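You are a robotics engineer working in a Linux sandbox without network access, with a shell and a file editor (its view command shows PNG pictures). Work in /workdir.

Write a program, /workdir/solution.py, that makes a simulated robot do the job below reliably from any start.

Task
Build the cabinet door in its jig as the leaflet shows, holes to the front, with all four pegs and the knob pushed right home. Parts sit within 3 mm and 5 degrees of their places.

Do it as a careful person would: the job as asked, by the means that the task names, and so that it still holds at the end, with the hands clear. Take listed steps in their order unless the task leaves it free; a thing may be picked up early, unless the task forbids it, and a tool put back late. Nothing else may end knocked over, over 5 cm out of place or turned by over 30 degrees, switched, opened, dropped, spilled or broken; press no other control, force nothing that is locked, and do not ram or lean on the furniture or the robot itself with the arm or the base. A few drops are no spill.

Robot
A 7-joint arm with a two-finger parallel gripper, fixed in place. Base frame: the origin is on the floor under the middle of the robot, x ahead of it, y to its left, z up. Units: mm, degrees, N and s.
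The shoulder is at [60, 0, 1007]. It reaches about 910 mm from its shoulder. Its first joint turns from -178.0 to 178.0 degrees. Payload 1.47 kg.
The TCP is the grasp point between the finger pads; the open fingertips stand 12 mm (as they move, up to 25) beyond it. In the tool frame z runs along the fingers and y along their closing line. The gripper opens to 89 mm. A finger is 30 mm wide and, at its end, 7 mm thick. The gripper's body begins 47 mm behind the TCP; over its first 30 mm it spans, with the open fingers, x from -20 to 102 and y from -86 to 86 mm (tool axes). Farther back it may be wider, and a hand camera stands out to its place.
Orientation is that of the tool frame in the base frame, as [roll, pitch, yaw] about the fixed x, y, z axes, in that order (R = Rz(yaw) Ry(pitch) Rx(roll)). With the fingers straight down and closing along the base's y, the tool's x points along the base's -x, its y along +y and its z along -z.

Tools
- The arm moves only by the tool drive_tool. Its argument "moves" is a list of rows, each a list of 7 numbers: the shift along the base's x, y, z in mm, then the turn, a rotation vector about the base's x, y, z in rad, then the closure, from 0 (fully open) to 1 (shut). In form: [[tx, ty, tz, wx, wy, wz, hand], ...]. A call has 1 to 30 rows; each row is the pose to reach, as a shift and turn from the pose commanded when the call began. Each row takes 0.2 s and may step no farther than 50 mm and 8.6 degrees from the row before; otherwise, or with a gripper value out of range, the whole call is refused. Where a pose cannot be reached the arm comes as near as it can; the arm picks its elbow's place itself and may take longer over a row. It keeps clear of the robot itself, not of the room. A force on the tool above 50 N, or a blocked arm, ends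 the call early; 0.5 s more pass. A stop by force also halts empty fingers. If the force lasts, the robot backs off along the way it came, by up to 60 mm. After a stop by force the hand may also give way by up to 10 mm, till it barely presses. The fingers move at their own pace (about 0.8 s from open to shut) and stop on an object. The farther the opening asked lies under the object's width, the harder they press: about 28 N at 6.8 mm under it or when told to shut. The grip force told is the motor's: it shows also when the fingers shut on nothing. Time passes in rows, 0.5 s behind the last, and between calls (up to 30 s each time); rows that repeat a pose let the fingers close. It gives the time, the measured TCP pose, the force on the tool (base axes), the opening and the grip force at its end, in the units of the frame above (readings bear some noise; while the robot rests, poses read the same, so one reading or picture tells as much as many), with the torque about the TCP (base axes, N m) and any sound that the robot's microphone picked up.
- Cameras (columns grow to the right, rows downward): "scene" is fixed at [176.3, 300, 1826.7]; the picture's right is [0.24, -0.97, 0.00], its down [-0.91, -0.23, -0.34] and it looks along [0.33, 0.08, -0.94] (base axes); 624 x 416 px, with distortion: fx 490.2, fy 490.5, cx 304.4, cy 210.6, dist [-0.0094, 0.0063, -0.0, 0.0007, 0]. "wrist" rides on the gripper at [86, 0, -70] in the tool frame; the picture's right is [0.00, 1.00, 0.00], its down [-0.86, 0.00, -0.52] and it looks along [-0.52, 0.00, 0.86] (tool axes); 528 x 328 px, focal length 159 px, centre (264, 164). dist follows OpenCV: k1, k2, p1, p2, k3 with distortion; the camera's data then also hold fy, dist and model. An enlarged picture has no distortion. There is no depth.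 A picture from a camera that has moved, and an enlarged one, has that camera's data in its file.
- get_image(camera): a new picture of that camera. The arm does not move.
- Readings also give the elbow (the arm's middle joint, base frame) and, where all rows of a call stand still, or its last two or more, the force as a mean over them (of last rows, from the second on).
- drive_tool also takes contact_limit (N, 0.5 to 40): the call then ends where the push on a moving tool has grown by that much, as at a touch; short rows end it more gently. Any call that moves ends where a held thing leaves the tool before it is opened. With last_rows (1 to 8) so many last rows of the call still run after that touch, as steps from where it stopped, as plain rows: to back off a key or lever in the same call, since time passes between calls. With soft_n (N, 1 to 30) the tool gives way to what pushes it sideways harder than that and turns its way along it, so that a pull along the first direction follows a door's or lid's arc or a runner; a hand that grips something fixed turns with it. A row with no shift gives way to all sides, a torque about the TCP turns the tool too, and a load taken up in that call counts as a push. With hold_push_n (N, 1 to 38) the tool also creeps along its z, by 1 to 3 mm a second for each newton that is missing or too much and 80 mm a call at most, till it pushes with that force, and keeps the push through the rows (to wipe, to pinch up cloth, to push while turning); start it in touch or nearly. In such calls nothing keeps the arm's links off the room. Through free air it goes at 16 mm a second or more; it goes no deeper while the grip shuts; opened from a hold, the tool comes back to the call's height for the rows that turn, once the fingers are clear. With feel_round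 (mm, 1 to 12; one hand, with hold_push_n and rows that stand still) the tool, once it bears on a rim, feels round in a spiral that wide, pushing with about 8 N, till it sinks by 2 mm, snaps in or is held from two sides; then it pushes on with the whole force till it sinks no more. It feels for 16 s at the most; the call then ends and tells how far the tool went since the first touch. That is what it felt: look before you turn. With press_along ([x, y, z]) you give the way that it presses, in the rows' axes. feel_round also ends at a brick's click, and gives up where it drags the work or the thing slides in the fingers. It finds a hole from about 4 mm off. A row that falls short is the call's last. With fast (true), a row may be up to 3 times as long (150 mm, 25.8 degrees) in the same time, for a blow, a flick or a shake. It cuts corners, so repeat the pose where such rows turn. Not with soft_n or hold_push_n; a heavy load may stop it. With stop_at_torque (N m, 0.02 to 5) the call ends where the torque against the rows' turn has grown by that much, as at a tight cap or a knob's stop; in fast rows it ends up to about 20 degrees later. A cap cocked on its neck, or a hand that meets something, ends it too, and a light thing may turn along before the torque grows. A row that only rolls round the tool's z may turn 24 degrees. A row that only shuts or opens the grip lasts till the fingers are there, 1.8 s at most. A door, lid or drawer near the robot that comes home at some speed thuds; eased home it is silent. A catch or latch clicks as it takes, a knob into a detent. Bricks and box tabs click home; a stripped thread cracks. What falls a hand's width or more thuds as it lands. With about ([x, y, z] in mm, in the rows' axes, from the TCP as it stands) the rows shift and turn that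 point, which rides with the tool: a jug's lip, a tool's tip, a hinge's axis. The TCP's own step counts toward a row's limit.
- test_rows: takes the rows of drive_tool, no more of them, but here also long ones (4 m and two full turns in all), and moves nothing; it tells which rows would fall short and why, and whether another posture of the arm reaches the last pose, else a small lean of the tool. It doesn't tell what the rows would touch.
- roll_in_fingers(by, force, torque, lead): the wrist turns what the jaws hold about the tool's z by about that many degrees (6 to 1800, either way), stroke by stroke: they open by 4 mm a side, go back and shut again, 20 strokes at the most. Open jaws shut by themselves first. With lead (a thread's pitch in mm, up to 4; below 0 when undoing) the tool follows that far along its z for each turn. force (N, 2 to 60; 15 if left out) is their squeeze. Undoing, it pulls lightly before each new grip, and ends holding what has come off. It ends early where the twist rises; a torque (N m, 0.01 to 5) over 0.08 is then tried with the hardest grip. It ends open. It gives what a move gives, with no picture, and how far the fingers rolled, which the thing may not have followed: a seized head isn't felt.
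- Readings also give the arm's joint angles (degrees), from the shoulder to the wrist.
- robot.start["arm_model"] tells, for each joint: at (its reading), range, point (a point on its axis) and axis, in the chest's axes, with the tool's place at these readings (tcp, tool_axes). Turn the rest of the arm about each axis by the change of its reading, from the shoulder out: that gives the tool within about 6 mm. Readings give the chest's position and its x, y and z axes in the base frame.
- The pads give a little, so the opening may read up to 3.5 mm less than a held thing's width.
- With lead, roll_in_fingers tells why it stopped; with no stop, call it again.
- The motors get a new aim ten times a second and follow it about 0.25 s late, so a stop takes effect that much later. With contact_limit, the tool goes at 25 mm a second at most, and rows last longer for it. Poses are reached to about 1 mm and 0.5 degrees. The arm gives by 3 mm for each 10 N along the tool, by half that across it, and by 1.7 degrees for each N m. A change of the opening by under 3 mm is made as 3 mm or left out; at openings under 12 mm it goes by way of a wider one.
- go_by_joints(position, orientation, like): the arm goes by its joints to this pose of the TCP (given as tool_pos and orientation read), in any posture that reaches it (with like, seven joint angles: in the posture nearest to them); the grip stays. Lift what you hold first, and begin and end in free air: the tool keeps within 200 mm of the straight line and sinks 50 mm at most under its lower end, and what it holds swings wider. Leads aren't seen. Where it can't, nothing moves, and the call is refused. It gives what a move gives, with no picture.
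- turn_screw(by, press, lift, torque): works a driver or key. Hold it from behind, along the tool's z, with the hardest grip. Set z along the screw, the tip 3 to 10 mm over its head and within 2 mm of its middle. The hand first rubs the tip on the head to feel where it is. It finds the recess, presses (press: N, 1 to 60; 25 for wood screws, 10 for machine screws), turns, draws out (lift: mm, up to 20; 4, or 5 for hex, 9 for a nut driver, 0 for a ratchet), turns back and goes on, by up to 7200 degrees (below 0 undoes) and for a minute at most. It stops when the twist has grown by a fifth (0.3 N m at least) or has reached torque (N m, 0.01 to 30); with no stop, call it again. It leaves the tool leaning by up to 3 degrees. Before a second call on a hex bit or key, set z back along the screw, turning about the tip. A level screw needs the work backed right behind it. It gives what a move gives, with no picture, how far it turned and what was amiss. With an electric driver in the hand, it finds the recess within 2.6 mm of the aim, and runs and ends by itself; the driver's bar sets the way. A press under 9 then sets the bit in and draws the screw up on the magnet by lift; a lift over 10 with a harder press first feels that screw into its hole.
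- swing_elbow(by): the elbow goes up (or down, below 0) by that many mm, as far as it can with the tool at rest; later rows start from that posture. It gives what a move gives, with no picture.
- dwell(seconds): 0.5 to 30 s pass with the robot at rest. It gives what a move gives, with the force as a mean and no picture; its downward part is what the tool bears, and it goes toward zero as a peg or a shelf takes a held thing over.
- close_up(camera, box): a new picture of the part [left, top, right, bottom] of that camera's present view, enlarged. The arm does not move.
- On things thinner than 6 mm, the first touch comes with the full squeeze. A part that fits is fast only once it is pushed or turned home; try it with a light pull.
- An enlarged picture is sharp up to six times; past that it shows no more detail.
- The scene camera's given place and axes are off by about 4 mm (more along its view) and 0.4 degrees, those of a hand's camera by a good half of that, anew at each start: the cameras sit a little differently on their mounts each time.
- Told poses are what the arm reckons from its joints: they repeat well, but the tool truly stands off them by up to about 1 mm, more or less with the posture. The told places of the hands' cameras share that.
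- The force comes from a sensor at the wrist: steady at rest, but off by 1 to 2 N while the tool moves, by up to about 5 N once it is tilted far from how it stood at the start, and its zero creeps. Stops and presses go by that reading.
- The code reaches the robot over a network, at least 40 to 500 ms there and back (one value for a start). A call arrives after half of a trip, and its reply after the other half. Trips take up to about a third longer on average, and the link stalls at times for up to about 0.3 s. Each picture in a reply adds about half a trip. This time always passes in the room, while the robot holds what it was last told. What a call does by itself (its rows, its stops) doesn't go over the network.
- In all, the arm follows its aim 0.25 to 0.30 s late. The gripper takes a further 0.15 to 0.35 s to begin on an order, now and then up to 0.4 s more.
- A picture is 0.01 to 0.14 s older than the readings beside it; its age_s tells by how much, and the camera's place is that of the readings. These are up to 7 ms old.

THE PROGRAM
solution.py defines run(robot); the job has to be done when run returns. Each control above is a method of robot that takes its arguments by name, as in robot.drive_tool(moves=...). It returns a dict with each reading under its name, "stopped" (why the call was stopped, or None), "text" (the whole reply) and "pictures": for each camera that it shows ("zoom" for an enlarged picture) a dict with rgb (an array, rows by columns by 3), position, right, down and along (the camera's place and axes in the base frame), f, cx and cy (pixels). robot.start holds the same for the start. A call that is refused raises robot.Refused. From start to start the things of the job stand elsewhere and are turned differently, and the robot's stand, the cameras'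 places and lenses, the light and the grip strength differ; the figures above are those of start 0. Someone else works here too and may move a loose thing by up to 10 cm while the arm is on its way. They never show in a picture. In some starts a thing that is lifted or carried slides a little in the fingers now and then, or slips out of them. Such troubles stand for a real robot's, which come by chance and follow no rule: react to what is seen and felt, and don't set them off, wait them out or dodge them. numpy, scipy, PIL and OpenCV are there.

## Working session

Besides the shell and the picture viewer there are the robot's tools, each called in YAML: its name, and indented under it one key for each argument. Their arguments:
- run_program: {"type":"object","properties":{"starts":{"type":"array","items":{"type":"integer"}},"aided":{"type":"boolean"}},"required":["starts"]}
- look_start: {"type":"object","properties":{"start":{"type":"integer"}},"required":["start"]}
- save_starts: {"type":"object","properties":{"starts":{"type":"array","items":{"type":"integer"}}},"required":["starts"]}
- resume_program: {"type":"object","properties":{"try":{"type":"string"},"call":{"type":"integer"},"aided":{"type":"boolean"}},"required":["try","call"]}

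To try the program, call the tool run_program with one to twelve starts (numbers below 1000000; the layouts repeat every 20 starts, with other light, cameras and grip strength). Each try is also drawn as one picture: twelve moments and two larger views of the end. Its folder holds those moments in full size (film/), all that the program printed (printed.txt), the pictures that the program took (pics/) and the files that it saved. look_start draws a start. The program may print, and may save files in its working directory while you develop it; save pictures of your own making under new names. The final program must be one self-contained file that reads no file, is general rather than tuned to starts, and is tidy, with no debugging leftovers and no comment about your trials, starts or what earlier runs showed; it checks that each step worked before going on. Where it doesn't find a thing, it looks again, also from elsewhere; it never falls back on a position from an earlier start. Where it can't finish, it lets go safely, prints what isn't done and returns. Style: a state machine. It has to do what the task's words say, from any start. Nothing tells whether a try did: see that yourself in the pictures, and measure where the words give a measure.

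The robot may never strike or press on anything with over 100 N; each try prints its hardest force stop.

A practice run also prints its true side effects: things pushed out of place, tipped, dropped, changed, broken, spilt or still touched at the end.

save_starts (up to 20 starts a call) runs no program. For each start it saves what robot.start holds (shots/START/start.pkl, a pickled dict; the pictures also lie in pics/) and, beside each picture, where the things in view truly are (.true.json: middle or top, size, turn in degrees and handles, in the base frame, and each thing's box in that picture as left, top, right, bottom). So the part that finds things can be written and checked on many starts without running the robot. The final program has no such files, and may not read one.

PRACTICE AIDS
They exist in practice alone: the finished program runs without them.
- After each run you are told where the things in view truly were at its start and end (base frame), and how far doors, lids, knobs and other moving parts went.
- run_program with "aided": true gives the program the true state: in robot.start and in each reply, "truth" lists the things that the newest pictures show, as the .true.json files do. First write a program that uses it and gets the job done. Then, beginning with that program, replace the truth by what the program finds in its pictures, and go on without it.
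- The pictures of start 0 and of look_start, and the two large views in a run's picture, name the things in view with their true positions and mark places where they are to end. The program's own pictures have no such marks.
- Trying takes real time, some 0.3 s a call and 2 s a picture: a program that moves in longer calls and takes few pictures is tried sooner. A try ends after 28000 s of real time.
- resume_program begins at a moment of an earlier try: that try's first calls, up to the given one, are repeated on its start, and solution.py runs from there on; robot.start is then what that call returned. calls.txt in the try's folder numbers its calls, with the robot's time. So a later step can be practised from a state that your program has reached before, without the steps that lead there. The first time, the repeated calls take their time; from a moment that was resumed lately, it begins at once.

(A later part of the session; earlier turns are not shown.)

```bash
cd /workdir && cat src/60_bench.py src/50_arm.py
```

```text
# ---------------------------------------------------------------------------
# What is known about the bench
# ---------------------------------------------------------------------------

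SEEN = 0.3      # the rating from which on a thing counts as seen


def first(entry):
    return entry[0]


def find_level(views, shape, area, things):
    """The fixture of a shape that stands on an area, or None."""
    swarm = Swarm(views, shape, [area, *things])
    poses = swarm.climb(swarm.scatter([UPRIGHT], area), free=False)
    rating, thing = max((swarm.examine(pose @ yaw, level=True) for pose in poses[:4] for yaw in turns(Z, 2)), key=first)
    return thing if rating > 0.8 * SEEN else None


def hollowness(views, thing, others):
    """Above zero if the views show dark where a thing should have holes and grooves; below if they don't."""
    total = 0.0
    for view, (middle, outward, across) in itertools.product(views, HOLLOWS[thing.shape]):
        points = apply(thing.pose, middle + np.outer([-6.8, 6.8, -1.5, 0, 1.5], across))
        pixels, depth = view.project(points)
        facing = unit(view.pose[:3, 3] - points[3]) @ thing.pose[:3, :3] @ outward
        if facing > max(0.2, 0.35 * depth[3] / view.focal[0]) and view.shows(points, others).all():
            light = view.read(view.image, pixels).mean(axis=1)
            total += np.clip((light[:2].min() - light[2:].min()) / 5 - 1, -1, 1)
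    return total


class Bench:
    def __init__(self, jig, steps):
        self.jig, self.steps = jig, steps
        self.kinds = {step.kind.shape: step.kind for step in steps}
        self.top = patch(jig.pose, [-480, 680], [-215, 165])
        self.bounds = Thing(Shape([box(span(3000), [-230, 900], [-300, 0]),
                                   box(span(3000), [165, 900], [0, 270])]), jig.pose)
        self.fixtures = {JIG: jig}
        self.loose = []
        self.phantoms = []      # parts that were not there at a closer look

    @property
    def door(self):
        return [step.part for step in self.steps if step.part]

    def things(self, but=None):
        return [thing for thing in [*self.fixtures.values(), *self.door, *self.loose] if thing is not but]

    def obstacles(self, but=None):
        return [self.bounds] + self.things(but)

    def stock(self, kind):
        return [part for part in self.loose if part.shape is kind.shape]

    def missing(self, kind):
        return sum(step.kind is kind and not step.part for step in self.steps) - len(self.stock(kind))

    def slots(self, shape):
        """The fixture that holds parts of a shape, and their seats on it."""
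        if shape in (END_RAIL, MIDDLE_RAIL):
            return self.fixtures[RAIL_RACK], [shift(0, y, 89) for y in ((-80, 80) if shape is END_RAIL else [0])]
        if shape is PANEL:
            return self.fixtures[PANEL_RACK], [shift(0, y, 68.5) for y in (-35, 35)]
        if shape is PEG:
            return self.fixtures[TRAY], [shift(x, 0, 26) for x in range(-95, 40, 10)]
        return self.fixtures[TRAY], [shift(82.5, 0, 32.5) @ turn(X, -90)] if shape is KNOB else []

    def settled(self, part):
        """The pose in which a part lies level on what is right under it, or None."""
        kind, attitude, others = self.kinds[part.shape], turned_like(part.pose), self.obstacles(but=part)
        ups = [(attitude @ symmetry @ inv(rest))[:3, 2] for rest in kind.rests for symmetry in kind.symmetries]
        up = max(ups, key=lambda up: up[2])
        lean = np.degrees(np.arccos(min(up[2], 1)))
        pose = shift(*part.place[:2]) @ resting(part.shape, turn(unit(np.cross(up, Z)), lean) @ attitude)
        levels = np.unique(np.round(4 * np.concatenate([fixture.corners[:, 2] for fixture in self.fixtures.values()])))
        under = np.abs(levels / 4 + pose[2, 3] - part.place[2]) < 6
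        for level in levels[under | (np.abs(levels / 4 - part.corners[:, 2].min()) < 1)] / 4:
            if lean < 35 and abs(Thing(part.shape, shift(z=level - 3) @ pose).clearance(others, 0) + 3) < 0.4:
                return shift(z=level) @ pose
        return None

    # -- Bringing it up to date --

    def let_settle(self, part):
        pose = self.settled(part)
        part.pose = part.pose if pose is None else pose

    def find_fixtures(self, views):
        """Find the racks and the tray, and bring the views in line with them; tell whether all are found."""
        new = [shape for shape in (RAIL_RACK, PANEL_RACK, TRAY) if shape not in self.fixtures]
        for shape in new:
            if fixture := find_level(views, shape, self.top, self.obstacles()):
                if shape is PANEL_RACK:     # it is square, and its slots run along the jig
                    fixture.pose = min((fixture.pose @ yaw for yaw in turns(Z, 4)),
                                       key=lambda pose: apart(pose, self.jig.pose)[1])
                self.fixtures[shape] = fixture
        doubts = {view.mount: doubt(0.7, 0.2) for view in views}
        doubts.update({self.fixtures[shape]: doubt([2, 2, 0.3], [0, 0, 1]) for shape in new if shape in self.fixtures})
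        measure(views, list(self.fixtures.values()), self.things(), doubts, 3)
        return len(self.fixtures) == 4

    def sightings(self, swarm, poses):
        """(rating, part) for what the views show near these poses: lying anyhow, standing in a slot, or level."""
        rack, seats = self.slots(swarm.shape)
        slots, found = [rack.pose @ seat @ flip for seat in seats for flip in HALF_TURNS], []
        for pose in poses:
            rating, part = swarm.examine(pose, level=False)
            found.append((0.85 * rating, part))
            near = [slot for slot in slots for guess in (pose, part.pose) if np.less(apart(slot, guess), [5, 3]).all()]
            if near and swarm.shape is not PEG:
                found.append(swarm.examine(near[0], level=True, play=0.6))
            elif (level := self.settled(part)) is not None:
                found.append(swarm.examine(level, level=True))
        return found

    def add(self, swarm, poses, least):
        """Add the missing parts that the views show near these poses."""
        found = []
        for rating, part in self.sightings(swarm, poses):
            disproved = sum(phantom.shape is part.shape and apart(phantom.pose, part.pose)[0] < 8
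                            for phantom in self.phantoms)
            found.append((rating * 0.8 ** disproved, part))
        for rating, part in sorted(found, key=first, reverse=True):
            counted = any(other.shape.distance(apply(inv(other.pose), [part.place]), 1) < 1 for other in self.loose)
            apart_enough = not counted and part.clearance(self.loose, 0) > -3
            if rating > least and self.missing(self.kinds[part.shape]) and apart_enough:
                self.loose.append(part)

    def right_way(self, views, part, shape, known):
        """(score, pose) for the half turn in which a shape's holes and grooves best suit the views of a part."""
        poses = [part.pose @ flip for flip in HALF_TURNS]
        scores = [hollowness(views, Thing(shape, pose), self.things(but=part))
                  + 0.2 * np.diag(inv(self.jig.pose) @ pose)[1:3].sum() for pose in poses]
        scores[0] += part in known and shape is part.shape
        return max(zip(scores, poses), key=first)

    def take_stock(self, views):
        """Find all loose parts anew: where they were, in their slots, or anywhere on the bench."""
        for part in self.loose[:]:
            rating, seen = Swarm(views, part.shape, self.obstacles(but=part)).examine(part.pose, level=True)
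            if rating < 1.3 * SEEN or np.abs(seen.corners - part.corners).max() > 3 or part in self.phantoms:
                self.loose.remove(part)
        known, kinds = self.loose[:], sorted(self.kinds.values(), key=lambda kind: -kind.shape.radius)
        for anywhere, least in ((False, 0.8 * SEEN), (True, 1.4 * SEEN), (True, SEEN)):
            for kind in kinds:
                rack, seats = self.slots(kind.shape)
                if self.missing(kind) and (anywhere or seats and kind.shape is not PEG):
                    swarm = Swarm(views, kind.shape, self.obstacles())
                    poses = [rack.pose @ shift(y=-lean) @ seat @ turn(X, lean) for seat in seats for lean in (0, -4, 4)]
                    if anywhere:
                        poses = swarm.climb(swarm.scatter(kind.rests, self.top, 40), free=True)
                    self.add(swarm, poses, least)
        pair = [part for part in self.loose if part.shape in STILES]
        shapes = max(itertools.permutations([part.shape for part in pair]), key=lambda shapes: sum(
            self.right_way(views, part, shape, known)[0] for part, shape in zip(pair, shapes)))
        for part, shape in zip(pair, shapes):
            part.shape = shape
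        for part in self.loose:
            if part.shape in HOLLOWS:
                part.pose = self.right_way(views, part, part.shape, known)[1]

    def confirm(self, views, part):
        """Measure a loose part anew; tell whether it is there."""
        swarm = Swarm(views, part.shape, self.obstacles(but=part))
        self.loose.remove(part)
        found = self.sightings(swarm, [part.pose])
        if max(found, key=first)[0] < 0.55:
            strays = CHANCE.normal(size=(2, 3000, 3)) * CHANCE.random((3000, 1))
            guesses = part.pose @ nudges(12 * strays[0], 12 * strays[1] / part.shape.levers)
            found += [(0.9 * rating, seen) for rating, seen in self.sightings(swarm, swarm.climb(guesses, True)[:4])]
        self.loose.append(part)
        rating, seen = max(found, key=first)
        if rating > 0.8 * SEEN:
            part.pose = seen.pose
        else:
            self.phantoms.append(part)
        return part not in self.phantoms


# ---------------------------------------------------------------------------
# Moving and looking
# ---------------------------------------------------------------------------

class Trouble(Exception):
    """A step did not work."""


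class Slip(Trouble):
    """What the fingers held has left them."""


class NoWay(Trouble):
    """The hand can't get to a pose."""


class Limbs:
    """The arm in a posture, as a string of balls."""

    RADIUS = 62.0

    def __init__(self, kinematics, joints):
        self.tool, points, axes = kinematics.forward(joints)
        forearm = points[4] - np.array([[300, 0], [170, 0], [70, 55], [0, 55]]) @ axes[4:6]
        knees = [points[1], points[3], *forearm, apply(self.tool, [0, 0, -270])]
        self.allowed = kinematics.allows(joints, points)
        self.centres = np.vstack([np.linspace(a, b, 4, endpoint=False) for a, b in zip(knees[1:], knees)])

    def clearance(self, things, enough):
        return min(thing.shape.distance(apply(inv(thing.pose), self.centres), enough + self.RADIUS)
                   for thing in things) - self.RADIUS


class Arm:
    """The robot's moves. `aim` is the pose commanded, `pose` the pose measured."""

    ROOM = 14.0         # the clearance kept on long ways
    STIFFNESS = 2.0     # N a mm, about
    CLUTTER = patch(shift(z=BENCH_TOP + 45), span(4000), span(4000))       # what may lie about unknown
    # Postures on the way: how much of the first joint's and of the others' turns is done, and how far it is raised.
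    DETOURS = [None, (0.5, 0.5, 12), (0, 1, 0), (1, 0, 0), (0, 0.5, 20), (1, 0.5, 20)]

    def __init__(self, robot):
        self.robot, self.kinematics = robot, Kinematics(robot.start)
        self.held = None        # the thing in the fingers
        self.in_hand = None     # its pose in tool axes
        self.snapped = False    # a snap has been heard
        self._note(robot.start)
        self.aim, self.closure = self.pose, 0.0
        self.readings = 1       # on how many readings the aim rests

    @property
    def grip(self):
        return Grip(inv(self.in_hand), self.gap)

    def call(self, control, **arguments):
        try:
            return getattr(self.robot, control)(**arguments)
        except self.robot.Refused as refusal:
            raise Trouble(f'{control} was refused: {refusal}') from None

    def _note(self, reply):
        self.pose = shift(*reply['tool_pos'])
        self.pose[:3, :3] = Rotation.from_euler('xyz', reply['orientation'], degrees=True).as_matrix()
        self.joints, self.force = np.array(reply['joint angles']), np.array(reply['ft_force'])
        self.gap = reply['finger_gap']
        if self.held:
            self.held.pose = self.pose @ self.in_hand

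    def _arrive(self, reply, goal):
        """Take in a move's reply; tell whether the move ran to its end."""
        self._note(reply)
        self.snapped |= 'snap' in reply['text']
        touched = 'as much as was asked' in (reply['stopped'] or '')
        if self.held and (self.gap < 2 or 'left the tool' in reply['text']):
            self.aim, self.readings, self.held = self.pose, 0, None
            raise Slip('the part has left the fingers')
        if touched:
            way = six_of(inv(self.aim) @ goal)
            share = six_of(inv(self.aim) @ self.pose)[:3] @ way[:3] / max(way[:3] @ way[:3], 1.0)
            self.aim, self.readings = self.aim @ nudge(share * way), 0
        elif reply['stopped'] or 'out of reach' in reply['text']:
            self.aim, self.readings = self.pose, 0
            raise Trouble(reply['stopped'] or 'a pose is out of reach')
        else:
            self.aim = goal
        return not touched

    def rest(self):
        """Take the aim, which shifts when the hand gives way to a touch, from how the tool stands in free air."""
        self.readings = min(self.readings + 1, 6)
        self.aim = self.aim @ nudge(six_of(inv(self.aim) @ self.pose) / self.readings)

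    def follow(self, poses, limit=None):
        """Go through poses, one a row; False if a touch of `limit` N ended the move."""
        options = {'contact_limit': float(limit)} if limit else {}
        for some in np.array_split(poses, 1 + len(poses) // 25):
            rows = [[*(pose - self.aim)[:3, 3].tolist(), *np.radians(six_of(pose @ inv(self.aim))[3:]).tolist(),
                     self.closure] for pose in some]
            if not self._arrive(self.call('drive_tool', moves=rows, **options), some[-1]):
                return False
        return True

    def drive(self, goal, pace=25.0, limit=None):
        """Go straight to a pose at `pace` mm a row."""
        distance, angle = apart(self.aim, goal)
        shares = np.linspace(0, 1, 2 + int(max(distance / pace, angle / 6)))[1:]
        return self.follow([self.aim @ nudge(share * six_of(inv(self.aim) @ goal)) for share in shares], limit)

    def shove(self, way, force, far, idle):
        """Push on by up to `far` mm till a force is felt, keeping to the line while the arm bends; then ease off.

        `idle` is the force read in free air. Tells whether the force was reached."""
        start, attitude, pushed = self.pose[:3, 3], turned_like(self.aim), False
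        for _ in range(int(far / 2 + force)):
            gone, felt = self.pose[:3, 3] - start, self.force - idle
            pushed = -felt @ way >= force
            if pushed or gone @ way > far:
                break
            aside = np.cross(way, np.cross(0.8 * (felt / self.STIFFNESS - gone), way)).clip(-1.5, 1.5)
            ahead = np.clip((force + felt @ way) / self.STIFFNESS, 1.5, 3)
            self.drive(shift(*(aside + ahead * way)) @ self.aim)
        self.drive(shift(*self.pose[:3, 3]) @ attitude, 5)
        return pushed

    def swing(self, first, last, straight):
        """Go from one stop (pose, joints) to the next, so that the joints come to stand as it says."""
        misses = [six_of(inv(self.kinematics.forward(joints)[0]) @ pose) for pose, joints in (first, last)]
        way = np.hstack([list(self.kinematics.way(first[1], last[1], 40, straight)), np.linspace(*misses, 40)])

        def poses(way):
            return [self.kinematics.forward(point[:7])[0] @ nudge(point[7:]) for point in way]

        rows = np.cumsum([0] + [max(np.divide(apart(a, b), [40, 7])) for a, b in itertools.pairwise(poses(way))])
        even = np.linspace(0, rows[-1], 2 + int(rows[-1]))[1:]
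        self.follow(poses(np.transpose([np.interp(even, rows, column) for column in way.T])))

    def set_gap(self, gap):
        closure = float(np.clip(1 - gap / FULL_GAP, 0, 1))
        if closure != self.closure:
            self.closure = closure
            self.drive(self.aim)

    def narrow(self, gap, things):
        """Narrow the empty fingers, once they are clear of what may stand between them."""
        def clear(pose):
            return hand_at(pose, gap).clearance(things, 8) >= 8

        if not clear(self.aim):
            self.drive(next(filter(clear, map(first, self._exits(self.aim, self.joints, things))), self.aim))
        self.set_gap(gap)

    def clearance(self, pose, things, enough):
        """The clearance of the hand and of what it holds at a pose, up to `enough`."""
        enough = hand_at(pose, self.gap).clearance(things, enough)
        return Thing(self.held.shape, pose @ self.in_hand).clearance(things, enough) if self.held else enough

    def _roomy(self, pose, things):
        """Whether the hand is well clear at a pose, and what it holds would be clear after sliding down."""
        return (self.clearance(pose, [self.CLUTTER, *things], self.ROOM) >= self.ROOM
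                and not (self.held and self.clearance(shift(z=-25) @ pose, things, 0) < 0))

    def _exits(self, pose, joints, things):
        """The roomy stops (pose, joints) at a pose, straight above it, and above it toward the robot."""
        stops, least = [(pose, joints)], self.clearance(pose, things, 0.5) - 0.5
        for way in (Z, Z - 0.6 * unit(pose[:3, 3] * [1, 1, 0])):
            raised = joints
            for rise in (25, 50, 85, 125, 170, 220, 280):
                above = shift(*(rise * way)) @ pose
                raised = self.kinematics.solve(above, raised, relax=False)
                if raised is None or self.clearance(above, things, 0) < least:
                    break
                stops.append((above, raised))
            else:
                break
        return [stop for stop in stops if self._roomy(stop[0], things)]

    def _swings_freely(self, first, last, straight, things):
        count = 3 + int(np.abs((last - first) * [3, 3, 2, 2, 1.5, 1.5, 1]).max() / 6)
        path = (Limbs(self.kinematics, joints) for joints in self.kinematics.way(first, last, count, straight))
        return all((limbs.allowed or not straight) and self._roomy(limbs.tool, things)
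                   and limbs.clearance(things, self.ROOM) > self.ROOM - 0.1 for limbs in path)

    def _route(self, goal, things):
        """A free way to a pose: its stops (over the present pose, perhaps a detour, over the goal), and if it is straight.

        What is held goes straight if it can, so as to stay over the bench."""
        ups = self._exits(self.aim, self.joints, things)
        postures = sorted(self.kinematics.postures(goal),
                          key=lambda entry: entry[0] + np.abs(entry[1] - self.joints).max() / (30 if self.held else 70))
        for _, posture in postures:
            downs = self._exits(goal, posture, things)
            pairs = sorted(itertools.product(ups, downs), key=lambda pair: pair[0][0][2, 3] + pair[1][0][2, 3])
            manners = [(None, True)] * bool(self.held) + [(detour, False) for detour in self.DETOURS]
            for (detour, straight), (up, down) in itertools.product(manners, pairs):
                stops = [up, down]
                if detour:
                    slewed, bent, raised = detour
                    between = up[1] + np.r_[slewed, [bent] * 6] * (down[1] - up[1]) - raised * np.eye(7)[1]
                    stops.insert(1, (self.kinematics.forward(between)[0], between))
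                if all(self._swings_freely(a[1], b[1], straight, things) for a, b in zip(stops, stops[1:])):
                    return stops, straight
        raise NoWay('there is no free way' if postures else 'a pose is out of reach')

    def travel(self, goal, things):
        """Go to a pose through free air: up, across and down, as low as things allow."""
        self.rest()
        stops, straight = self._route(goal, things)
        if apart(self.aim, stops[0][0])[0] > 1:
            self.drive(stops[0][0])
        for first, last in zip(stops, stops[1:]):
            self.swing(first, last, straight)
        planned, present = (self.kinematics.forward(joints)[1][3] for joints in (stops[-1][1], self.joints))
        if np.linalg.norm(planned - present) > 50 and present[2] < planned[2]:
            self._arrive(self.call('swing_elbow', by=float(planned[2] - present[2] + 10)), self.aim)
        self.rest()
        if apart(self.aim, goal)[0] > 2:
            self.drive(goal, 15)
            self.rest()


class Eyes:
    def __init__(self, robot, arm):
        self.arm = arm
        self.mounts = {'wrist': Mount(sees_arm=False), 'scene': Mount(sees_arm=True)}
        self.whole = {name: View(robot.start['pictures'][name], mount) for name, mount in self.mounts.items()}
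        self.on_hand = inv(arm.pose) @ self.whole['wrist'].told
        self.calm = arm.pose    # where the arm is known to have come to rest

    def look(self, camera, points, border=8.0):
        """An enlarged picture of these points and `border` mm round them."""
        arm, whole = self.arm, self.whole[camera]
        if self.calm is not arm.pose:       # a picture is a little old, and might show the end of the last move
            time.sleep(0.3)
            self.calm = arm.pose
        if camera == 'wrist':
            whole.told = arm.pose @ self.on_hand
        pixels, depth = whole.project(np.asarray(points, float))
        room = border * whole.focal[0] / np.maximum(depth[:, None], 50)
        low = (pixels - room).min(axis=0).clip(0, whole.size)
        high = (pixels + room).max(axis=0).clip(0, whole.size)
        half = whole.size / 2 * np.clip(((high - low) / whole.size).max(), 1 / 6, 0.99)
        middle = np.clip((low + high) / 2, half, whole.size - half)
        frame_box = np.r_[middle - half, middle + half].round().astype(int).tolist()
        picture = arm.call('close_up', camera=camera, box=frame_box)['pictures']['zoom']
        return View(picture, self.mounts[camera], hand_at(arm.pose, arm.gap))
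```

```bash
cd /workdir && cat src/37_leaflet.py src/35_hand.py tools/fallen.py dev/fpanel.py
```

```text
# ---------------------------------------------------------------------------
# The parts' kinds, and the leaflet's steps
# ---------------------------------------------------------------------------

@dataclass(eq=False)
class Grip:
    pose: np.ndarray        # the tool's pose on the part
    width: float
    cost: float = 0.0
    skew: float = 0.0       # how far the part lies askew in the open fingers

    def tip(self):
        """How the part tips in the shut fingers as it is lifted."""
        tips = self.pose @ shift(z=fingertip(self.width) - 3)
        return tips @ turn(X, self.skew) @ inv(tips)


@dataclass(eq=False)
class Kind:
    shape: Shape
    symmetries: list        # turns that leave it as it is
    rests: list             # turns in which it lies still
    grips: list             # grips in which it can be fitted
    handles: list           # grips in which it can only be moved
    perches: list           # groups of turns in which to set it down for a new grip, the best first
    head: Grip              # where the shut fingers press it home
    mouth: float            # how far from its seat it has to enter an opening
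    plug: bool = False      # it is a tight fit and goes in from the front, not from above


@dataclass(eq=False)
class Step:
    name: str
    kind: Kind
    seat: np.ndarray        # the part's pose on the jig
    part: Thing = None      # the part that sits there
    done: bool = False      # it was seen to be right home


def grip_at(point, attitude, width, depth, aside=0.0, cost=0.0):
    """The grip that has a point `depth` behind the fingertips and `aside` from their middle."""
    return Grip(shift(*point) @ attitude @ shift(-aside, 0, depth - fingertip(width)), width, cost)


def fan(axes, width, points, tilts=range(0, 360, 18), cost=0.0):
    """Grips that close along the x of `axes`, from several directions, with more or less of the pads."""
    pads = [(12, 0), (7, 0), (2.5, 0)] + [(depth, aside * side) for side in SIDES for depth, aside in
                                         ((1.5, 3), (7, 7), (4, 7), (7, 12), (3, 12), (1.5, 14))]
    attitudes = [axes @ downward(yaw, tilt) for yaw in (0, 180) for tilt in tilts]
    return [grip_at(point, attitude, width, depth, aside, cost + 10 * rank + 60 / min(depth, 16 - abs(aside)))
            for rank, point in enumerate(points) for attitude in attitudes for depth, aside in pads]


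def turns(axis, count):
    return [turn(axis, 360 * k / count) for k in range(count)]


def yawed(attitudes, count=2):
    return [yaw @ attitude for attitude in attitudes for yaw in turns(Z, count)]


UPRIGHT = np.eye(4)
HALF_TURNS = [UPRIGHT, turn(Z, 180), turn(X, 180), turn(Y, 180)]
ALONG_X, ALONG_Y, ALONG_Z = UPRIGHT, turn(Z, 90), turn(Y, 90)
SLANTS = np.array([18, 36, 54])     # tilts that lower the camera
KNOB_LEAN = 17.6        # how far the stem of a lying knob points down


def top_grips(top, places, depths):
    return [grip_at([x, 0, top], downward(yaw), 19, depth, cost=abs(x) / 3 + 200 / depth - 200 / depths[0])
            for depth in depths for yaw in (-90, 90) for x in places]


def stiles(shape, mouth):
    along = [[x, 0, 0] for x in (0, 35, -35, 65, -65)]
    wide = fan(ALONG_Z, 45, along, cost=20)
    handles = fan(ALONG_Y, 19, along) + fan(ALONG_Y, 19, [[0, 0, z] for z in (12, -12, 20.5, -20.5)]) + wide
    perches = [yawed([UPRIGHT]), yawed([turn(X, 90), turn(X, -90)])]
    return Kind(shape, [UPRIGHT], turns(X, 4), top_grips(22.5, (0, 18, -18), (38, 22, 11)) + wide, handles, perches,
                grip_at([0, 0, 22.5], downward(), 0, 0), mouth)


def rails(shape, symmetries):
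    grips = top_grips(55, [0], (32, 22, 11))
    for tilts, cost in ((SLANTS, 10), (-SLANTS, 22)):
        grips += fan(ALONG_Y, 19, [[0, 0, 40]], tilts, cost) + fan(ALONG_X, 45, [[0, 0, 35], [0, 0, 10]], tilts, cost)
    points = [[0, 0, 0], [0, 0, 35]]
    rests = [turn(X, 90), turn(Y, 90), turn(Y, -90)]
    perches = [yawed([turn(Z, 90) @ rests[0], *rests[1:]])]
    return Kind(shape, symmetries, rests, grips, fan(ALONG_X, 45, points) + fan(ALONG_Y, 19, points), perches,
                grip_at([0, 0, 83], downward(), 0, 0), 28)


def panels():
    grips = [grip_at([x, 0, z], downward(yaw, tilt), 6, 12, cost=(x ** 2 + (z - 28) ** 2) / 40 + abs(tilt) / 5)
             for x in (0, 11, -11, 28, -28) for z in (18, 28, 38, 50) for tilt in range(-40, 41, 8) for yaw in (-90, 90)]
    for grip in grips:      # the camera should see one of the panel's side edges
        grip.cost += np.clip(68 - abs(apply(grip.pose, LENS)[0]), 0, 15)
    rims = [(x, 62.5, tilt) for x in (0, 32) for tilt in (-25, 0, 25)]
    rims += [(45, 59, tilt) for tilt in (25, 45, 65)] + [(48, z, tilt) for z in (45, 30, 10) for tilt in (60, 90, 120)]
    handles = grips + [replace(grip_at([x, 0, z], downward(90 * side, tilt * side), 6, depth),
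                               cost=400 / depth + skew ** 2 / 40, skew=skew)
                       for x, z, tilt in rims for side in SIDES for depth in (24, 15, 10)
                       for skew in (0, 20, -20, 35, -35, 48, -48)]
    return Kind(PANEL, HALF_TURNS, [turn(X, 90)], grips, handles, [],
                grip_at([0, 0, 62.5], downward(), 0, 0), 146)


def pegs():
    symmetries = [end @ roll for end in turns(Z, 2) for roll in turns(Y, 4)]
    grips = [grip_at([0, -1, z], downward(0, 25), 8, 0, -15, 3 * (z + 2)) for z in np.arange(-2, 3.6, 0.5)]
    handles = fan(ALONG_X, 8, [[0, 0, 0], [0, 9, 0]]) + fan(ALONG_Y, 34, [[0, 0, 0]], (-18, 0, 18), 30)
    return Kind(PEG, symmetries, [UPRIGHT], grips, handles, [],
                grip_at([0, -17, -1], downward(0, 30), 0, 0, -15), 15, plug=True)


def knobs():
    grips = [grip_at([0, -12, 0], downward(0, tilt), 28, depth, aside, abs(tilt - 15) / 3 + 2 * (12 - depth - aside))
             for depth in (12.5, 10, 7.5) for aside in (-2, -9, -12) for tilt in (0, 9, KNOB_LEAN, 30, 45)]
    return Kind(KNOB, turns(Y, 24), [turn(X, -KNOB_LEAN), turn(X, 90)], grips, fan(ALONG_X, 28, [[0, -12, 0]]),
                [yawed([turn(X, -KNOB_LEAN), turn(X, 9)], 4)], grip_at([0, -20.5, 0], downward(0, 30), 0, 0, -15),
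                12, plug=True)


def leaflet():
    """The steps, in their order."""
    end_rail, panel, peg = rails(END_RAIL, turns(X, 2)), panels(), pegs()
    return [Step('hinge stile', stiles(HINGE_STILE, 40), shift(0, 0, 62.5)),
            Step('left rail', end_rail, shift(-RAIL_X, 0, 140)),
            Step('middle rail', rails(MIDDLE_RAIL, HALF_TURNS), shift(0, 0, 140)),
            Step('right rail', end_rail, shift(RAIL_X, 0, 140) @ turn(Z, 180)),
            Step('left panel', panel, shift(-PANEL_X, 0, 139.5)),
            Step('right panel', panel, shift(PANEL_X, 0, 139.5)),
            Step('knob stile', stiles(KNOB_STILE, 28), shift(0, 0, 217.5)),
            Step('lower left peg', peg, shift(-RAIL_X, -11.5, 70)),
            Step('lower right peg', peg, shift(RAIL_X, -11.5, 70)),
            Step('upper left peg', peg, shift(-RAIL_X, -11.5, 210)),
            Step('upper right peg', peg, shift(RAIL_X, -11.5, 210)),
            Step('knob', knobs(), shift(70, -18, 222))]


# ---------------------------------------------------------------------------
# The hand, in tool axes
# ---------------------------------------------------------------------------

FULL_GAP = 88.8
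LENS = [86, 0, -70]


def fingertip(gap):
    """How far the fingertips stand beyond the TCP: they swing on 55 mm links."""
    return np.sqrt(55 ** 2 - (gap / 2 - 8.9) ** 2) - 30.04


@functools.lru_cache(maxsize=None)
def hand_shape(gap):
    tip, pad = fingertip(gap), gap / 2
    solids = [Solid(np.vstack([box_corners(span(42), span(106), [-45]),
                               box_corners(span(70), span(110), [-125])])),
              Solid(np.vstack([ring(44, z, 8)[:, [0, 2, 1]] for z in (-125, -300)])),
              Solid(np.vstack([box_corners([70, 111], span(38), [-60, -100]),
                               box_corners([36], span(20), [-125])])),
              box([-57, -30], span(36), [-116, -78])]
    for side in SIDES:
        solids += [box(span(31), [side * pad, side * (pad + 7)], [tip - 46, tip]),
                   box(span(18), [side * (pad + 7), side * (pad + 13)], [tip - 46, tip - 8]),
                   Solid(np.vstack([box_corners(span(30), [side * (pad + 4), side * (pad + 18)], [tip - 40]),
                                    box_corners(span(30), [side * 14, side * (0.6 * pad + 58)], [-62, -95])]))]
    return Shape(solids)


def hand_at(pose, gap):
    return Thing(hand_shape(round(gap)), pose)


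def downward(yaw=0.0, tilt=0.0):
    """The hand pointing down with its camera toward -y, then tilted to point toward +y, then yawed."""
    return turn(Z, yaw) @ turn(X, tilt) @ frame(-Y, -X, -Z, [0, 0, 0])


# dry runs of the planner with a fallen panel
import sys
args=sys.argv[1:]; __name__='x'
exec(open('/workdir/tools/fake.py').read())
CASES=[(0,[150,-119,17,72,-88,-70],(-33,-168,-4)),(1,[-60,-38,57,0,-175,42],(11,-171,-1)),(1,[-106,-59,42,108,22,102],(11,-171,-1)),
(2,[-40,-98,29,-1,-152,-96],(-19,-148,-1)),(3,[114,-105,30,2,-151,-94],(-9,-151,0)),(3,[40,-85,23,50,-81,-49],(-9,-151,0)),
(5,[-76,-69,37,125,0,0],(5,-161,2)),(7,[194,-65,32,101,-39,-60],(6,-138,3)),(10,[9,-86,23,88,-52,-85],(-15,-163,-2)),
(12,[235,76,23,29,119,93],(3,-183,-3)),(12,[28,-56,48,127,-1,127],(3,-183,-3)),(18,[-60,-101,25,73,0,-5],(28,-180,-5)),
(7,six_of(shift(65,-85,27)@turn(X,60)@turn(Y,90)),(6,-138,3)),(3,six_of(shift(-64,-108,32)@turn(X,63)),(-9,-147,0)),(10,[36,-98,3,90,0,0],(-15,-173,-2))]
def one(k,s=None):
    s0,six,(x,y,yaw)=CASES[k]; s=s0 if s is None else s
    b=Dry(s); J=b.bench.jig.pose; bench=b.bench
    for st in b.steps[:5]:
        part=bench.stock(st.kind)[0]; bench.loose.remove(part); part.pose=J@st.seat; st.part=part; st.done=True
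    st=b.steps[5]; part=bench.stock(st.kind)[0]; part.pose=J@nudge(np.array(six,float))
    bench.stock(b.steps[6].kind)[0].pose=J@shift(x,y,22.5)@turn(Z,yaw)
    b.stand_at(TOURS[0][0][0]); t=time.time()
    def choose():
        if st.part or len(b.out)>6: return None
        return Builder.choose(b)
    def drag():
        p=b.plan; b.out.append('DRAG %s tool %s'%(((p.berth.pose()-p.start)[:3,3]@J[:3,:3]).round(),(inv(J)@p.pick)[:3,2].round(1))); b.arm.drive(p.hover); p.part.pose=p.berth.pose(); return choose
    b.choose=b.find_jig=choose; b.drag=drag; b.run()
    print(k,s,'%.0fs'%(time.time()-t),'OK' if st.part else 'FAIL','y%.0f'%b.r.low,' | '.join(b.out),flush=True)
for a in args: one(*map(int,a.split(',')))
# ======================= dev: own releases of the panels on the way =======================
_F = {'rng': None, 'left': PANEL_DROPS}
_carry = Builder.carry
@functools.wraps(_carry)
def carry(self):
    arm = self.arm
    if _F['rng'] is None:
        _F['rng'] = np.random.default_rng(int(np.asarray(arm.robot.start['pictures']['scene']['rgb']).sum()) % 100000)
        _F['first'] = 4 if PANEL_DROPS > 1 else int(_F['rng'].choice([4, 5]))
    rng = _F['rng']
    if arm.held.shape is PANEL and _F['left'] and self.steps.index(self.step) >= _F['first']:
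        _F['left'] -= 1
        rows = []
        real = arm.aim
        def follow(poses, limit=None):
            rows.extend(poses); arm.aim = poses[-1]; return True
        def nocall(*a, **k): raise StopIteration
        arm.follow, arm.call = follow, nocall
        try: self.go(self.plan.berth.porch @ inv(arm.in_hand))
        except StopIteration: pass
        finally: del arm.follow, arm.call
        arm.aim = real
        rows += [rows[-1]] * 3
        n = int(rng.integers(1, len(rows) - 3)) if rng.random() < 0.7 else len(rows) - 3
        arm.held = None
        moves = [[*(pose - arm.aim)[:3, 3].tolist(), *np.radians(six_of(pose @ inv(arm.aim))[3:]).tolist(), 1.0 if k < n else 0.86] for k, pose in enumerate(rows)]
        arm.closure = 0.86
        arm._arrive(arm.call('drive_tool', moves=moves[:30]), rows[:30][-1])
        log('** own release of', self.step.name, 'at', apply(inv(_J()), rows[min(n + 1, len(rows) - 1)][:3, 3]).round(), n, len(rows))
        arm.set_gap(0)
        raise Slip('own release')
    return _carry(self)
Builder.carry = carry
_choose = Builder.choose
@functools.wraps(_choose)
def choose(self):
    return None if (PANEL_DROPS > 1 and not _F['left']) or self.steps[6].part else _choose(self)
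Builder.choose = choose
```

```bash
cd /workdir && cat tools/ed.py && cat tools/fake.py && cat dev/trace.py && cat tools/st.sh
```

```text
def sub(f,a,b,n=1):
    f='/workdir/'+f
    s=open(f).read(); assert a in s,(f,a); open(f,'w').write(s.replace(a,b) if n==0 else s.replace(a,b,n))
# kinematic dry run of planner + travel on the 20 layouts (dev only)
exec(open('/workdir/tools/data.py').read())
NAMES={id(v):k for k,v in list(globals().items()) if isinstance(v,Shape)}
def layout(s):
    T=json.load(open(glob.glob(f'/workdir/shots/{s}/pics/*scene*.true.json')[0]))
    T=T if isinstance(T,list) else T.get('things',T)
    m=[t for t in T if t['name']=='middle rail'][0]; R=turn(Z,m['yaw'])
    J=shift(*(np.array(m['centre'])-apply(R,[-245,-60,89])))@R
    S={'hinge stile':HINGE_STILE,'knob stile':KNOB_STILE,'end rail':END_RAIL,'middle rail':MIDDLE_RAIL,'door panel':PANEL,'square peg':PEG,'wooden knob':KNOB}
    parts=[]
    for t in T:
        if t['name'] in S:
            p=shift(*t['centre'])@turn(Z,t['yaw'])
            if t['name']=='square peg' and abs((inv(J)@p)[1,1])<0.7: p=p@turn(Z,90)
            if t['name']=='wooden knob':
                if s in (6,14,17): p=shift(*t['centre'])@R@turn(Z,{6:108,14:161,17:-13}[s])
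                p=p@(turn(X,-90) if t['tilt']==0 else turn(X,90) if t['tilt']==180 else turn(X,-KNOB_LEAN))
                if t['tilt']: p=shift(z=740)@resting(KNOB,p)
            parts.append(Thing(S[t['name']],p))
    return J,parts
class Fake:
    class Refused(Exception): pass
    def __init__(self,s):
        self.start=pickle.load(open(f'/workdir/shots/{s}/start.pkl','rb')); self.k=Kinematics(self.start); self.k.low-=6; self.k.high+=6; self.k.NEAREST=130
        self.j=np.array(self.start['joint angles']); self.p=self.k.forward(self.j)[0]; self.g=88.7; self.b=None; self.n=0; self.low=0
    def reply(self,text=''):
        return {'tool_pos':self.p[:3,3],'orientation':Rotation.from_matrix(self.p[:3,:3]).as_euler('xyz',degrees=True),'joint angles':self.j,'ft_force':[0,0,0],'finger_gap':self.g,'stopped':None,'text':text}
    def drive_tool(self,moves,**k):
        p0=self.p.copy(); self.n+=len(moves); assert len(moves)<=30
        for m in np.array(moves):
            p=p0.copy(); p[:3,3]+=m[:3]; p[:3,:3]=Rotation.from_rotvec(m[3:6]).as_matrix()@p[:3,:3]
            d,a=apart(p,self.p); assert d<49 and a<8.5,(d,a)
            j=self.k.solve(p,self.j,relax=False)
            if j is None or abs(j[2])>100:
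                o=self.k.postures(p); j=min(o,key=lambda e:abs(e[1]-self.j)[6])[1] if o else j
            if j is None: print('OOR',self.j); return self.reply('out of reach')
            self.p,self.j=p,j
            if self.b.arm.held: self.low=min(self.low,(inv(self.b.bench.jig.pose)@p@self.b.arm.in_hand)[1,3])
        self.g=max(88.8*(1-m[6]),self.b.plan.grip.width if self.b.plan else 0)
        return self.reply()
    def swing_elbow(self,by):
        j=self.k.solve(self.p,self.j); self.j=self.j if j is None else j; return self.reply()
    def go_by_joints(self,position,orientation,like):
        self.n+=1
        self.p=shift(*position); self.p[:3,:3]=Rotation.from_euler('xyz',orientation,degrees=True).as_matrix(); self.j=np.array(like); return self.reply()
class Dry(Builder):
    def __init__(self,s,steps=None):
        r=Fake(s); r.b=self; self.r=r
        Builder.__init__(self,r); J,parts=layout(s)
        self.bench=b=Bench(Thing(JIG,J),self.steps); b.loose=parts
        b.fixtures.update({RAIL_RACK:Thing(RAIL_RACK,J@shift(-245,-60)),PANEL_RACK:Thing(PANEL_RACK,J@shift(260,-10)),TRAY:Thing(TRAY,J@shift(290,-140))})
        self.eyes.look=lambda *a:None; b.confirm=lambda *a:True; self.out=[]
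    def sight(self,*a): return 1
    def recover(self): print('RECOVER at',self.step.name,apply(inv(self.bench.jig.pose),self.arm.pose[:3,3]))
    def inspect(self): pass
    def grasp(self):
        p=self.plan; J=self.bench.jig.pose; t=inv(J)@p.pick; e=p.berth.seat@p.grip.pose
        d=lambda t:'%d/%d%s'%(np.degrees(np.arccos(np.clip(-t[2,2],-1,1)))+.5,heading(t[:3,2]) if t[2,2]>-.99 else heading(t[:3,0]),'^' if t[2,0]>.1 else 'v' if t[2,0]<-.1 else '')
        self.out.append('%s c%.0f g%d %s>%s%s s%.0f,%.0f'%(NAMES[id(p.part.shape)][:3],p.grip.cost,p.gap-p.grip.width,d(t),d(e),('' if p.berth.final else ' PERCH')+' TIP'*p.tipped+(' SKEW%d@%s'%(p.grip.skew,p.grip.pose[[0,2],3].round()))*bool(p.grip.skew)+' LOW'*(p.berth.mouth==118),self.planner.strain(p.hover),self.planner.strain(p.berth.porch@p.grip.pose)))
        return Builder.grasp(self)
if __name__=='__main__':
    for s in map(int,sys.argv[1:]):
        t=time.time(); b=Dry(s); b.find_jig=b.choose; b.run()
        print(s,'%.0fs'%(time.time()-t),'rows',b.r.n,'y%.0f'%b.r.low,' | '.join(b.out))
# ======================= dev tracing (not part of the program) =======================
import pickle, time, traceback, sys, re
np.set_printoptions(precision=2, suppress=True, linewidth=200)
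_RECS = [open('rec0.pkl', 'wb')]; _LOG = open('log.txt', 'w'); _B = [None]; _N = [0]; _CALLS = [0]; _TRUTH = [None]; _NOW = []; _VIEWS = []
NAMES = {id(v): k for k, v in list(globals().items()) if isinstance(v, Shape)}
TRUE_NAMES = {'HINGE_STILE': 'hinge stile', 'KNOB_STILE': 'knob stile', 'END_RAIL': 'end rail', 'MIDDLE_RAIL': 'middle rail', 'PANEL': 'door panel', 'PEG': 'square peg', 'KNOB': 'wooden knob'}
def _dump(x):
    if _RECS[-1].tell() > 33e6: _RECS.append(open('rec%d.pkl' % len(_RECS), 'wb'))
    pickle.dump(x, _RECS[-1]); _RECS[-1].flush()
def log(*a):
    print(*a, file=_LOG); _LOG.flush()
def _J():
    b = _B[0]
    return b.bench.jig.pose if b and b.bench else np.eye(4)
def _name(t):
    return NAMES.get(id(getattr(t, 'shape', None)), 'door')
def _truth(r):
    if r.get('truth'):
        J = _J(); old = _TRUTH[0] or set()
        now = {'%s %s y%.0f t%.0f' % (t['name'], apply(inv(J), t['centre']).round(1), (t['yaw'] - heading(J[:3, 0]) + 180) % 360 - 180, t.get('tilt', -1)) for t in r['truth'] if 'centre' in t}
        for s in sorted(now - old): log('      TRUE', s)
        _TRUTH[0] = old | now
        _NOW.extend(t for t in r['truth'] if 'centre' in t)
def _err(part):
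    c = [(part.place - t['centre']) @ _J()[:3, :3] for t in _NOW if t['name'] == TRUE_NAMES.get(_name(part))]
    if not c: return 'err ?'
    e = min(c, key=np.linalg.norm)
    return ('ERR %s' if np.linalg.norm(e) > 2.5 else 'err %s') % e.round(1)
_call = Arm.call
def call(self, control, **a):
    _CALLS[0] += 1
    r = _call(self, control, **a)
    J = _J()
    _dump((control, a, r if control == 'close_up' else {k: v for k, v in r.items() if k != 'pictures'}))
    if 'tool_pos' in r and control not in ('close_up', 'get_image'):
        extra = ''; del _NOW[:]; del _VIEWS[:]
        if control == 'drive_tool':
            m = np.array(a['moves'][-1]); extra = 'n%d %s r%.0f %s' % (len(a['moves']), (m[:3] @ J[:3, :3]).round(1), np.degrees(np.linalg.norm(m[3:6])), {k: v for k, v in a.items() if k != 'moves'} or '')
        known = ('time', 'tool_pos', 'orientation', 'ft_force', 'moment', 'finger_gap', 'gripper_force', 'joint angles', 'elbow', 'chest', 'mean', 'joints allow')
        text = ' / '.join(l for l in r['text'].splitlines() if not l.startswith(known))
        text = re.sub('the force on the tool changed by as much as was asked[^/]*', 'touch ', text)
        log('   #%d t%.0f' % (_CALLS[0], r['time']), control[:5], extra, '->', apply(inv(J), r['tool_pos']).round(1), 'F', (np.array(r['ft_force']) @ J[:3, :3]).round().astype(int), 'gap', r['finger_gap'], text[:260], np.round(r['joint angles']).astype(int) if control != 'drive_tool' or 'reach' in text else '')
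    _truth(r)
    return r
Arm.call = call
_look = Eyes.look
def look(self, *a, **k):
    _VIEWS.append(_look(self, *a, **k)); return _VIEWS[-1]
Eyes.look = look
def _draw(views, traced, things):
    _N[0] += 1
    ims = [overlay(v, traced, things) for v in views[:4]]
    h = max(i.shape[0] for i in ims)
    cv2.imwrite('m%03d.jpg' % _N[0], np.hstack([np.pad(i, ((0, h - i.shape[0]), (0, 0), (0, 0))) for i in ims]), [1, 92])
def _moved(u, p):
    J = _J()
    return '%s at %s d %s %s' % (_name(u), apply(inv(J), u.place).round(1), ((u.place - p[:3, 3]) @ J[:3, :3]).round(1), (six_of(u.pose @ inv(p))[3:] @ J[:3, :3]).round(1))
_sight = Builder.sight
def sight(self, part, *a, **k):
    p = part.pose; del _VIEWS[:]
    s = _sight(self, part, *a, **k); host = self.plan.berth.host
    _draw(_VIEWS, [part, host], [host] + [t for t in self.bench.things() if t not in self.bench.door and t.shape is not host.shape])
    log('  M%03d sight %.2f' % (_N[0], s), _moved(part, p), _err(part), 'host', six_of(inv(self.plan.berth.nominal) @ host.pose).round(1), 'proud %.1f' % self.plan.berth.proud(part))
    return s
Builder.sight = sight
_confirm = Bench.confirm
def confirm(self, views, part):
    p = part.pose; del _RATED[:]
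    s = _confirm(self, views, part)
    _draw(views, [part], self.things())
    log('  M%03d confirm' % _N[0], s, ' '.join(_RATED), _moved(part, p), _err(part))
    return s
Bench.confirm = confirm
_RATED = []
_examine = Swarm.examine
def examine(self, pose, level, **k):
    r, t = _examine(self, pose, level, **k); t.r = r; _RATED.append('%.0f%s' % (100 * r, '' if level else '/')); return r, t
Swarm.examine = examine
_take = Bench.take_stock
def take_stock(self, views):
    old = self.loose[:]
    _take(self, views)
    _draw([views[k] for k in (0, -3, -5, -2)], self.things(), self.things())
    log('  M%03d stock' % _N[0], len(self.loose), 'mounts', [six_of(m.pose).round(1) for m in _B[0].eyes.mounts.values()], 'MISSING %s' % [NAMES[id(k.shape)] for k in self.kinds.values() if self.missing(k)] if len(self.loose) + len(self.door) < 12 else '')
    for part in self.loose:
        if part not in old or 'ERR' in _err(part): log('  found' if part not in old else '  kept', _name(part), '%.2f' % part.r, six_of(inv(_J()) @ part.pose).round(), _err(part))
Bench.take_stock = take_stock
_init = Builder.__init__
def init(self, robot):
    _init(self, robot); _B[0] = self; _dump(robot.start)
Builder.__init__ = init
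def _wrap(name):
    f = getattr(Builder, name)
    @functools.wraps(f)
    def g(self, *a, **k):
        log('==', name, self.step.name if self.step else '', 'cpu %.0f' % time.process_time(),
            'grip w%d c%.0f gap %d %s %s' % (self.plan.grip.width, self.plan.grip.cost, self.plan.gap, (inv(_J()) @ self.plan.pick)[:3, 2].round(2), 'HOME' if self.plan.berth.final else 'perch') if name == 'grasp' else '')
        try: return f(self, *a, **k)
        except Trouble as t:
            log('!! TROUBLE', t); raise
        except Exception:
            log('!! CRASH', traceback.format_exc()); raise
    setattr(Builder, name, g)
for _n in 'find_jig calibrate survey approach grasp fit press check inspect recover finish give_up look_around carry release drag let_go feel_seated trace_slip'.split():
    if hasattr(Builder, _n): _wrap(_n)
#!/bin/sh
# st.sh run... : compact story of a run: troubles, releases, perches, drags, finds
for r in "$@"; do echo "--- $r"; awk '/^== (grasp)/{if ($0 !~ /HOME/ || $0 ~ /w45/) print; next} /^== (drag|let_go|give_up|press|feel_seated)/{print; next} /own release|TROUBLE|CRASH|MISSING|ERR/{print; t=1; next} t && /^  found/{print} t==1 && /TRUE/{print; t=2}' /workdir/runs/$r/log.txt | sed 's/  */ /g; s/\[ /[/g; s/ \]/]/g; s/mounts.*)]//; s/; the commanded.*//' | cut -c1-${W:-150}; done
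```

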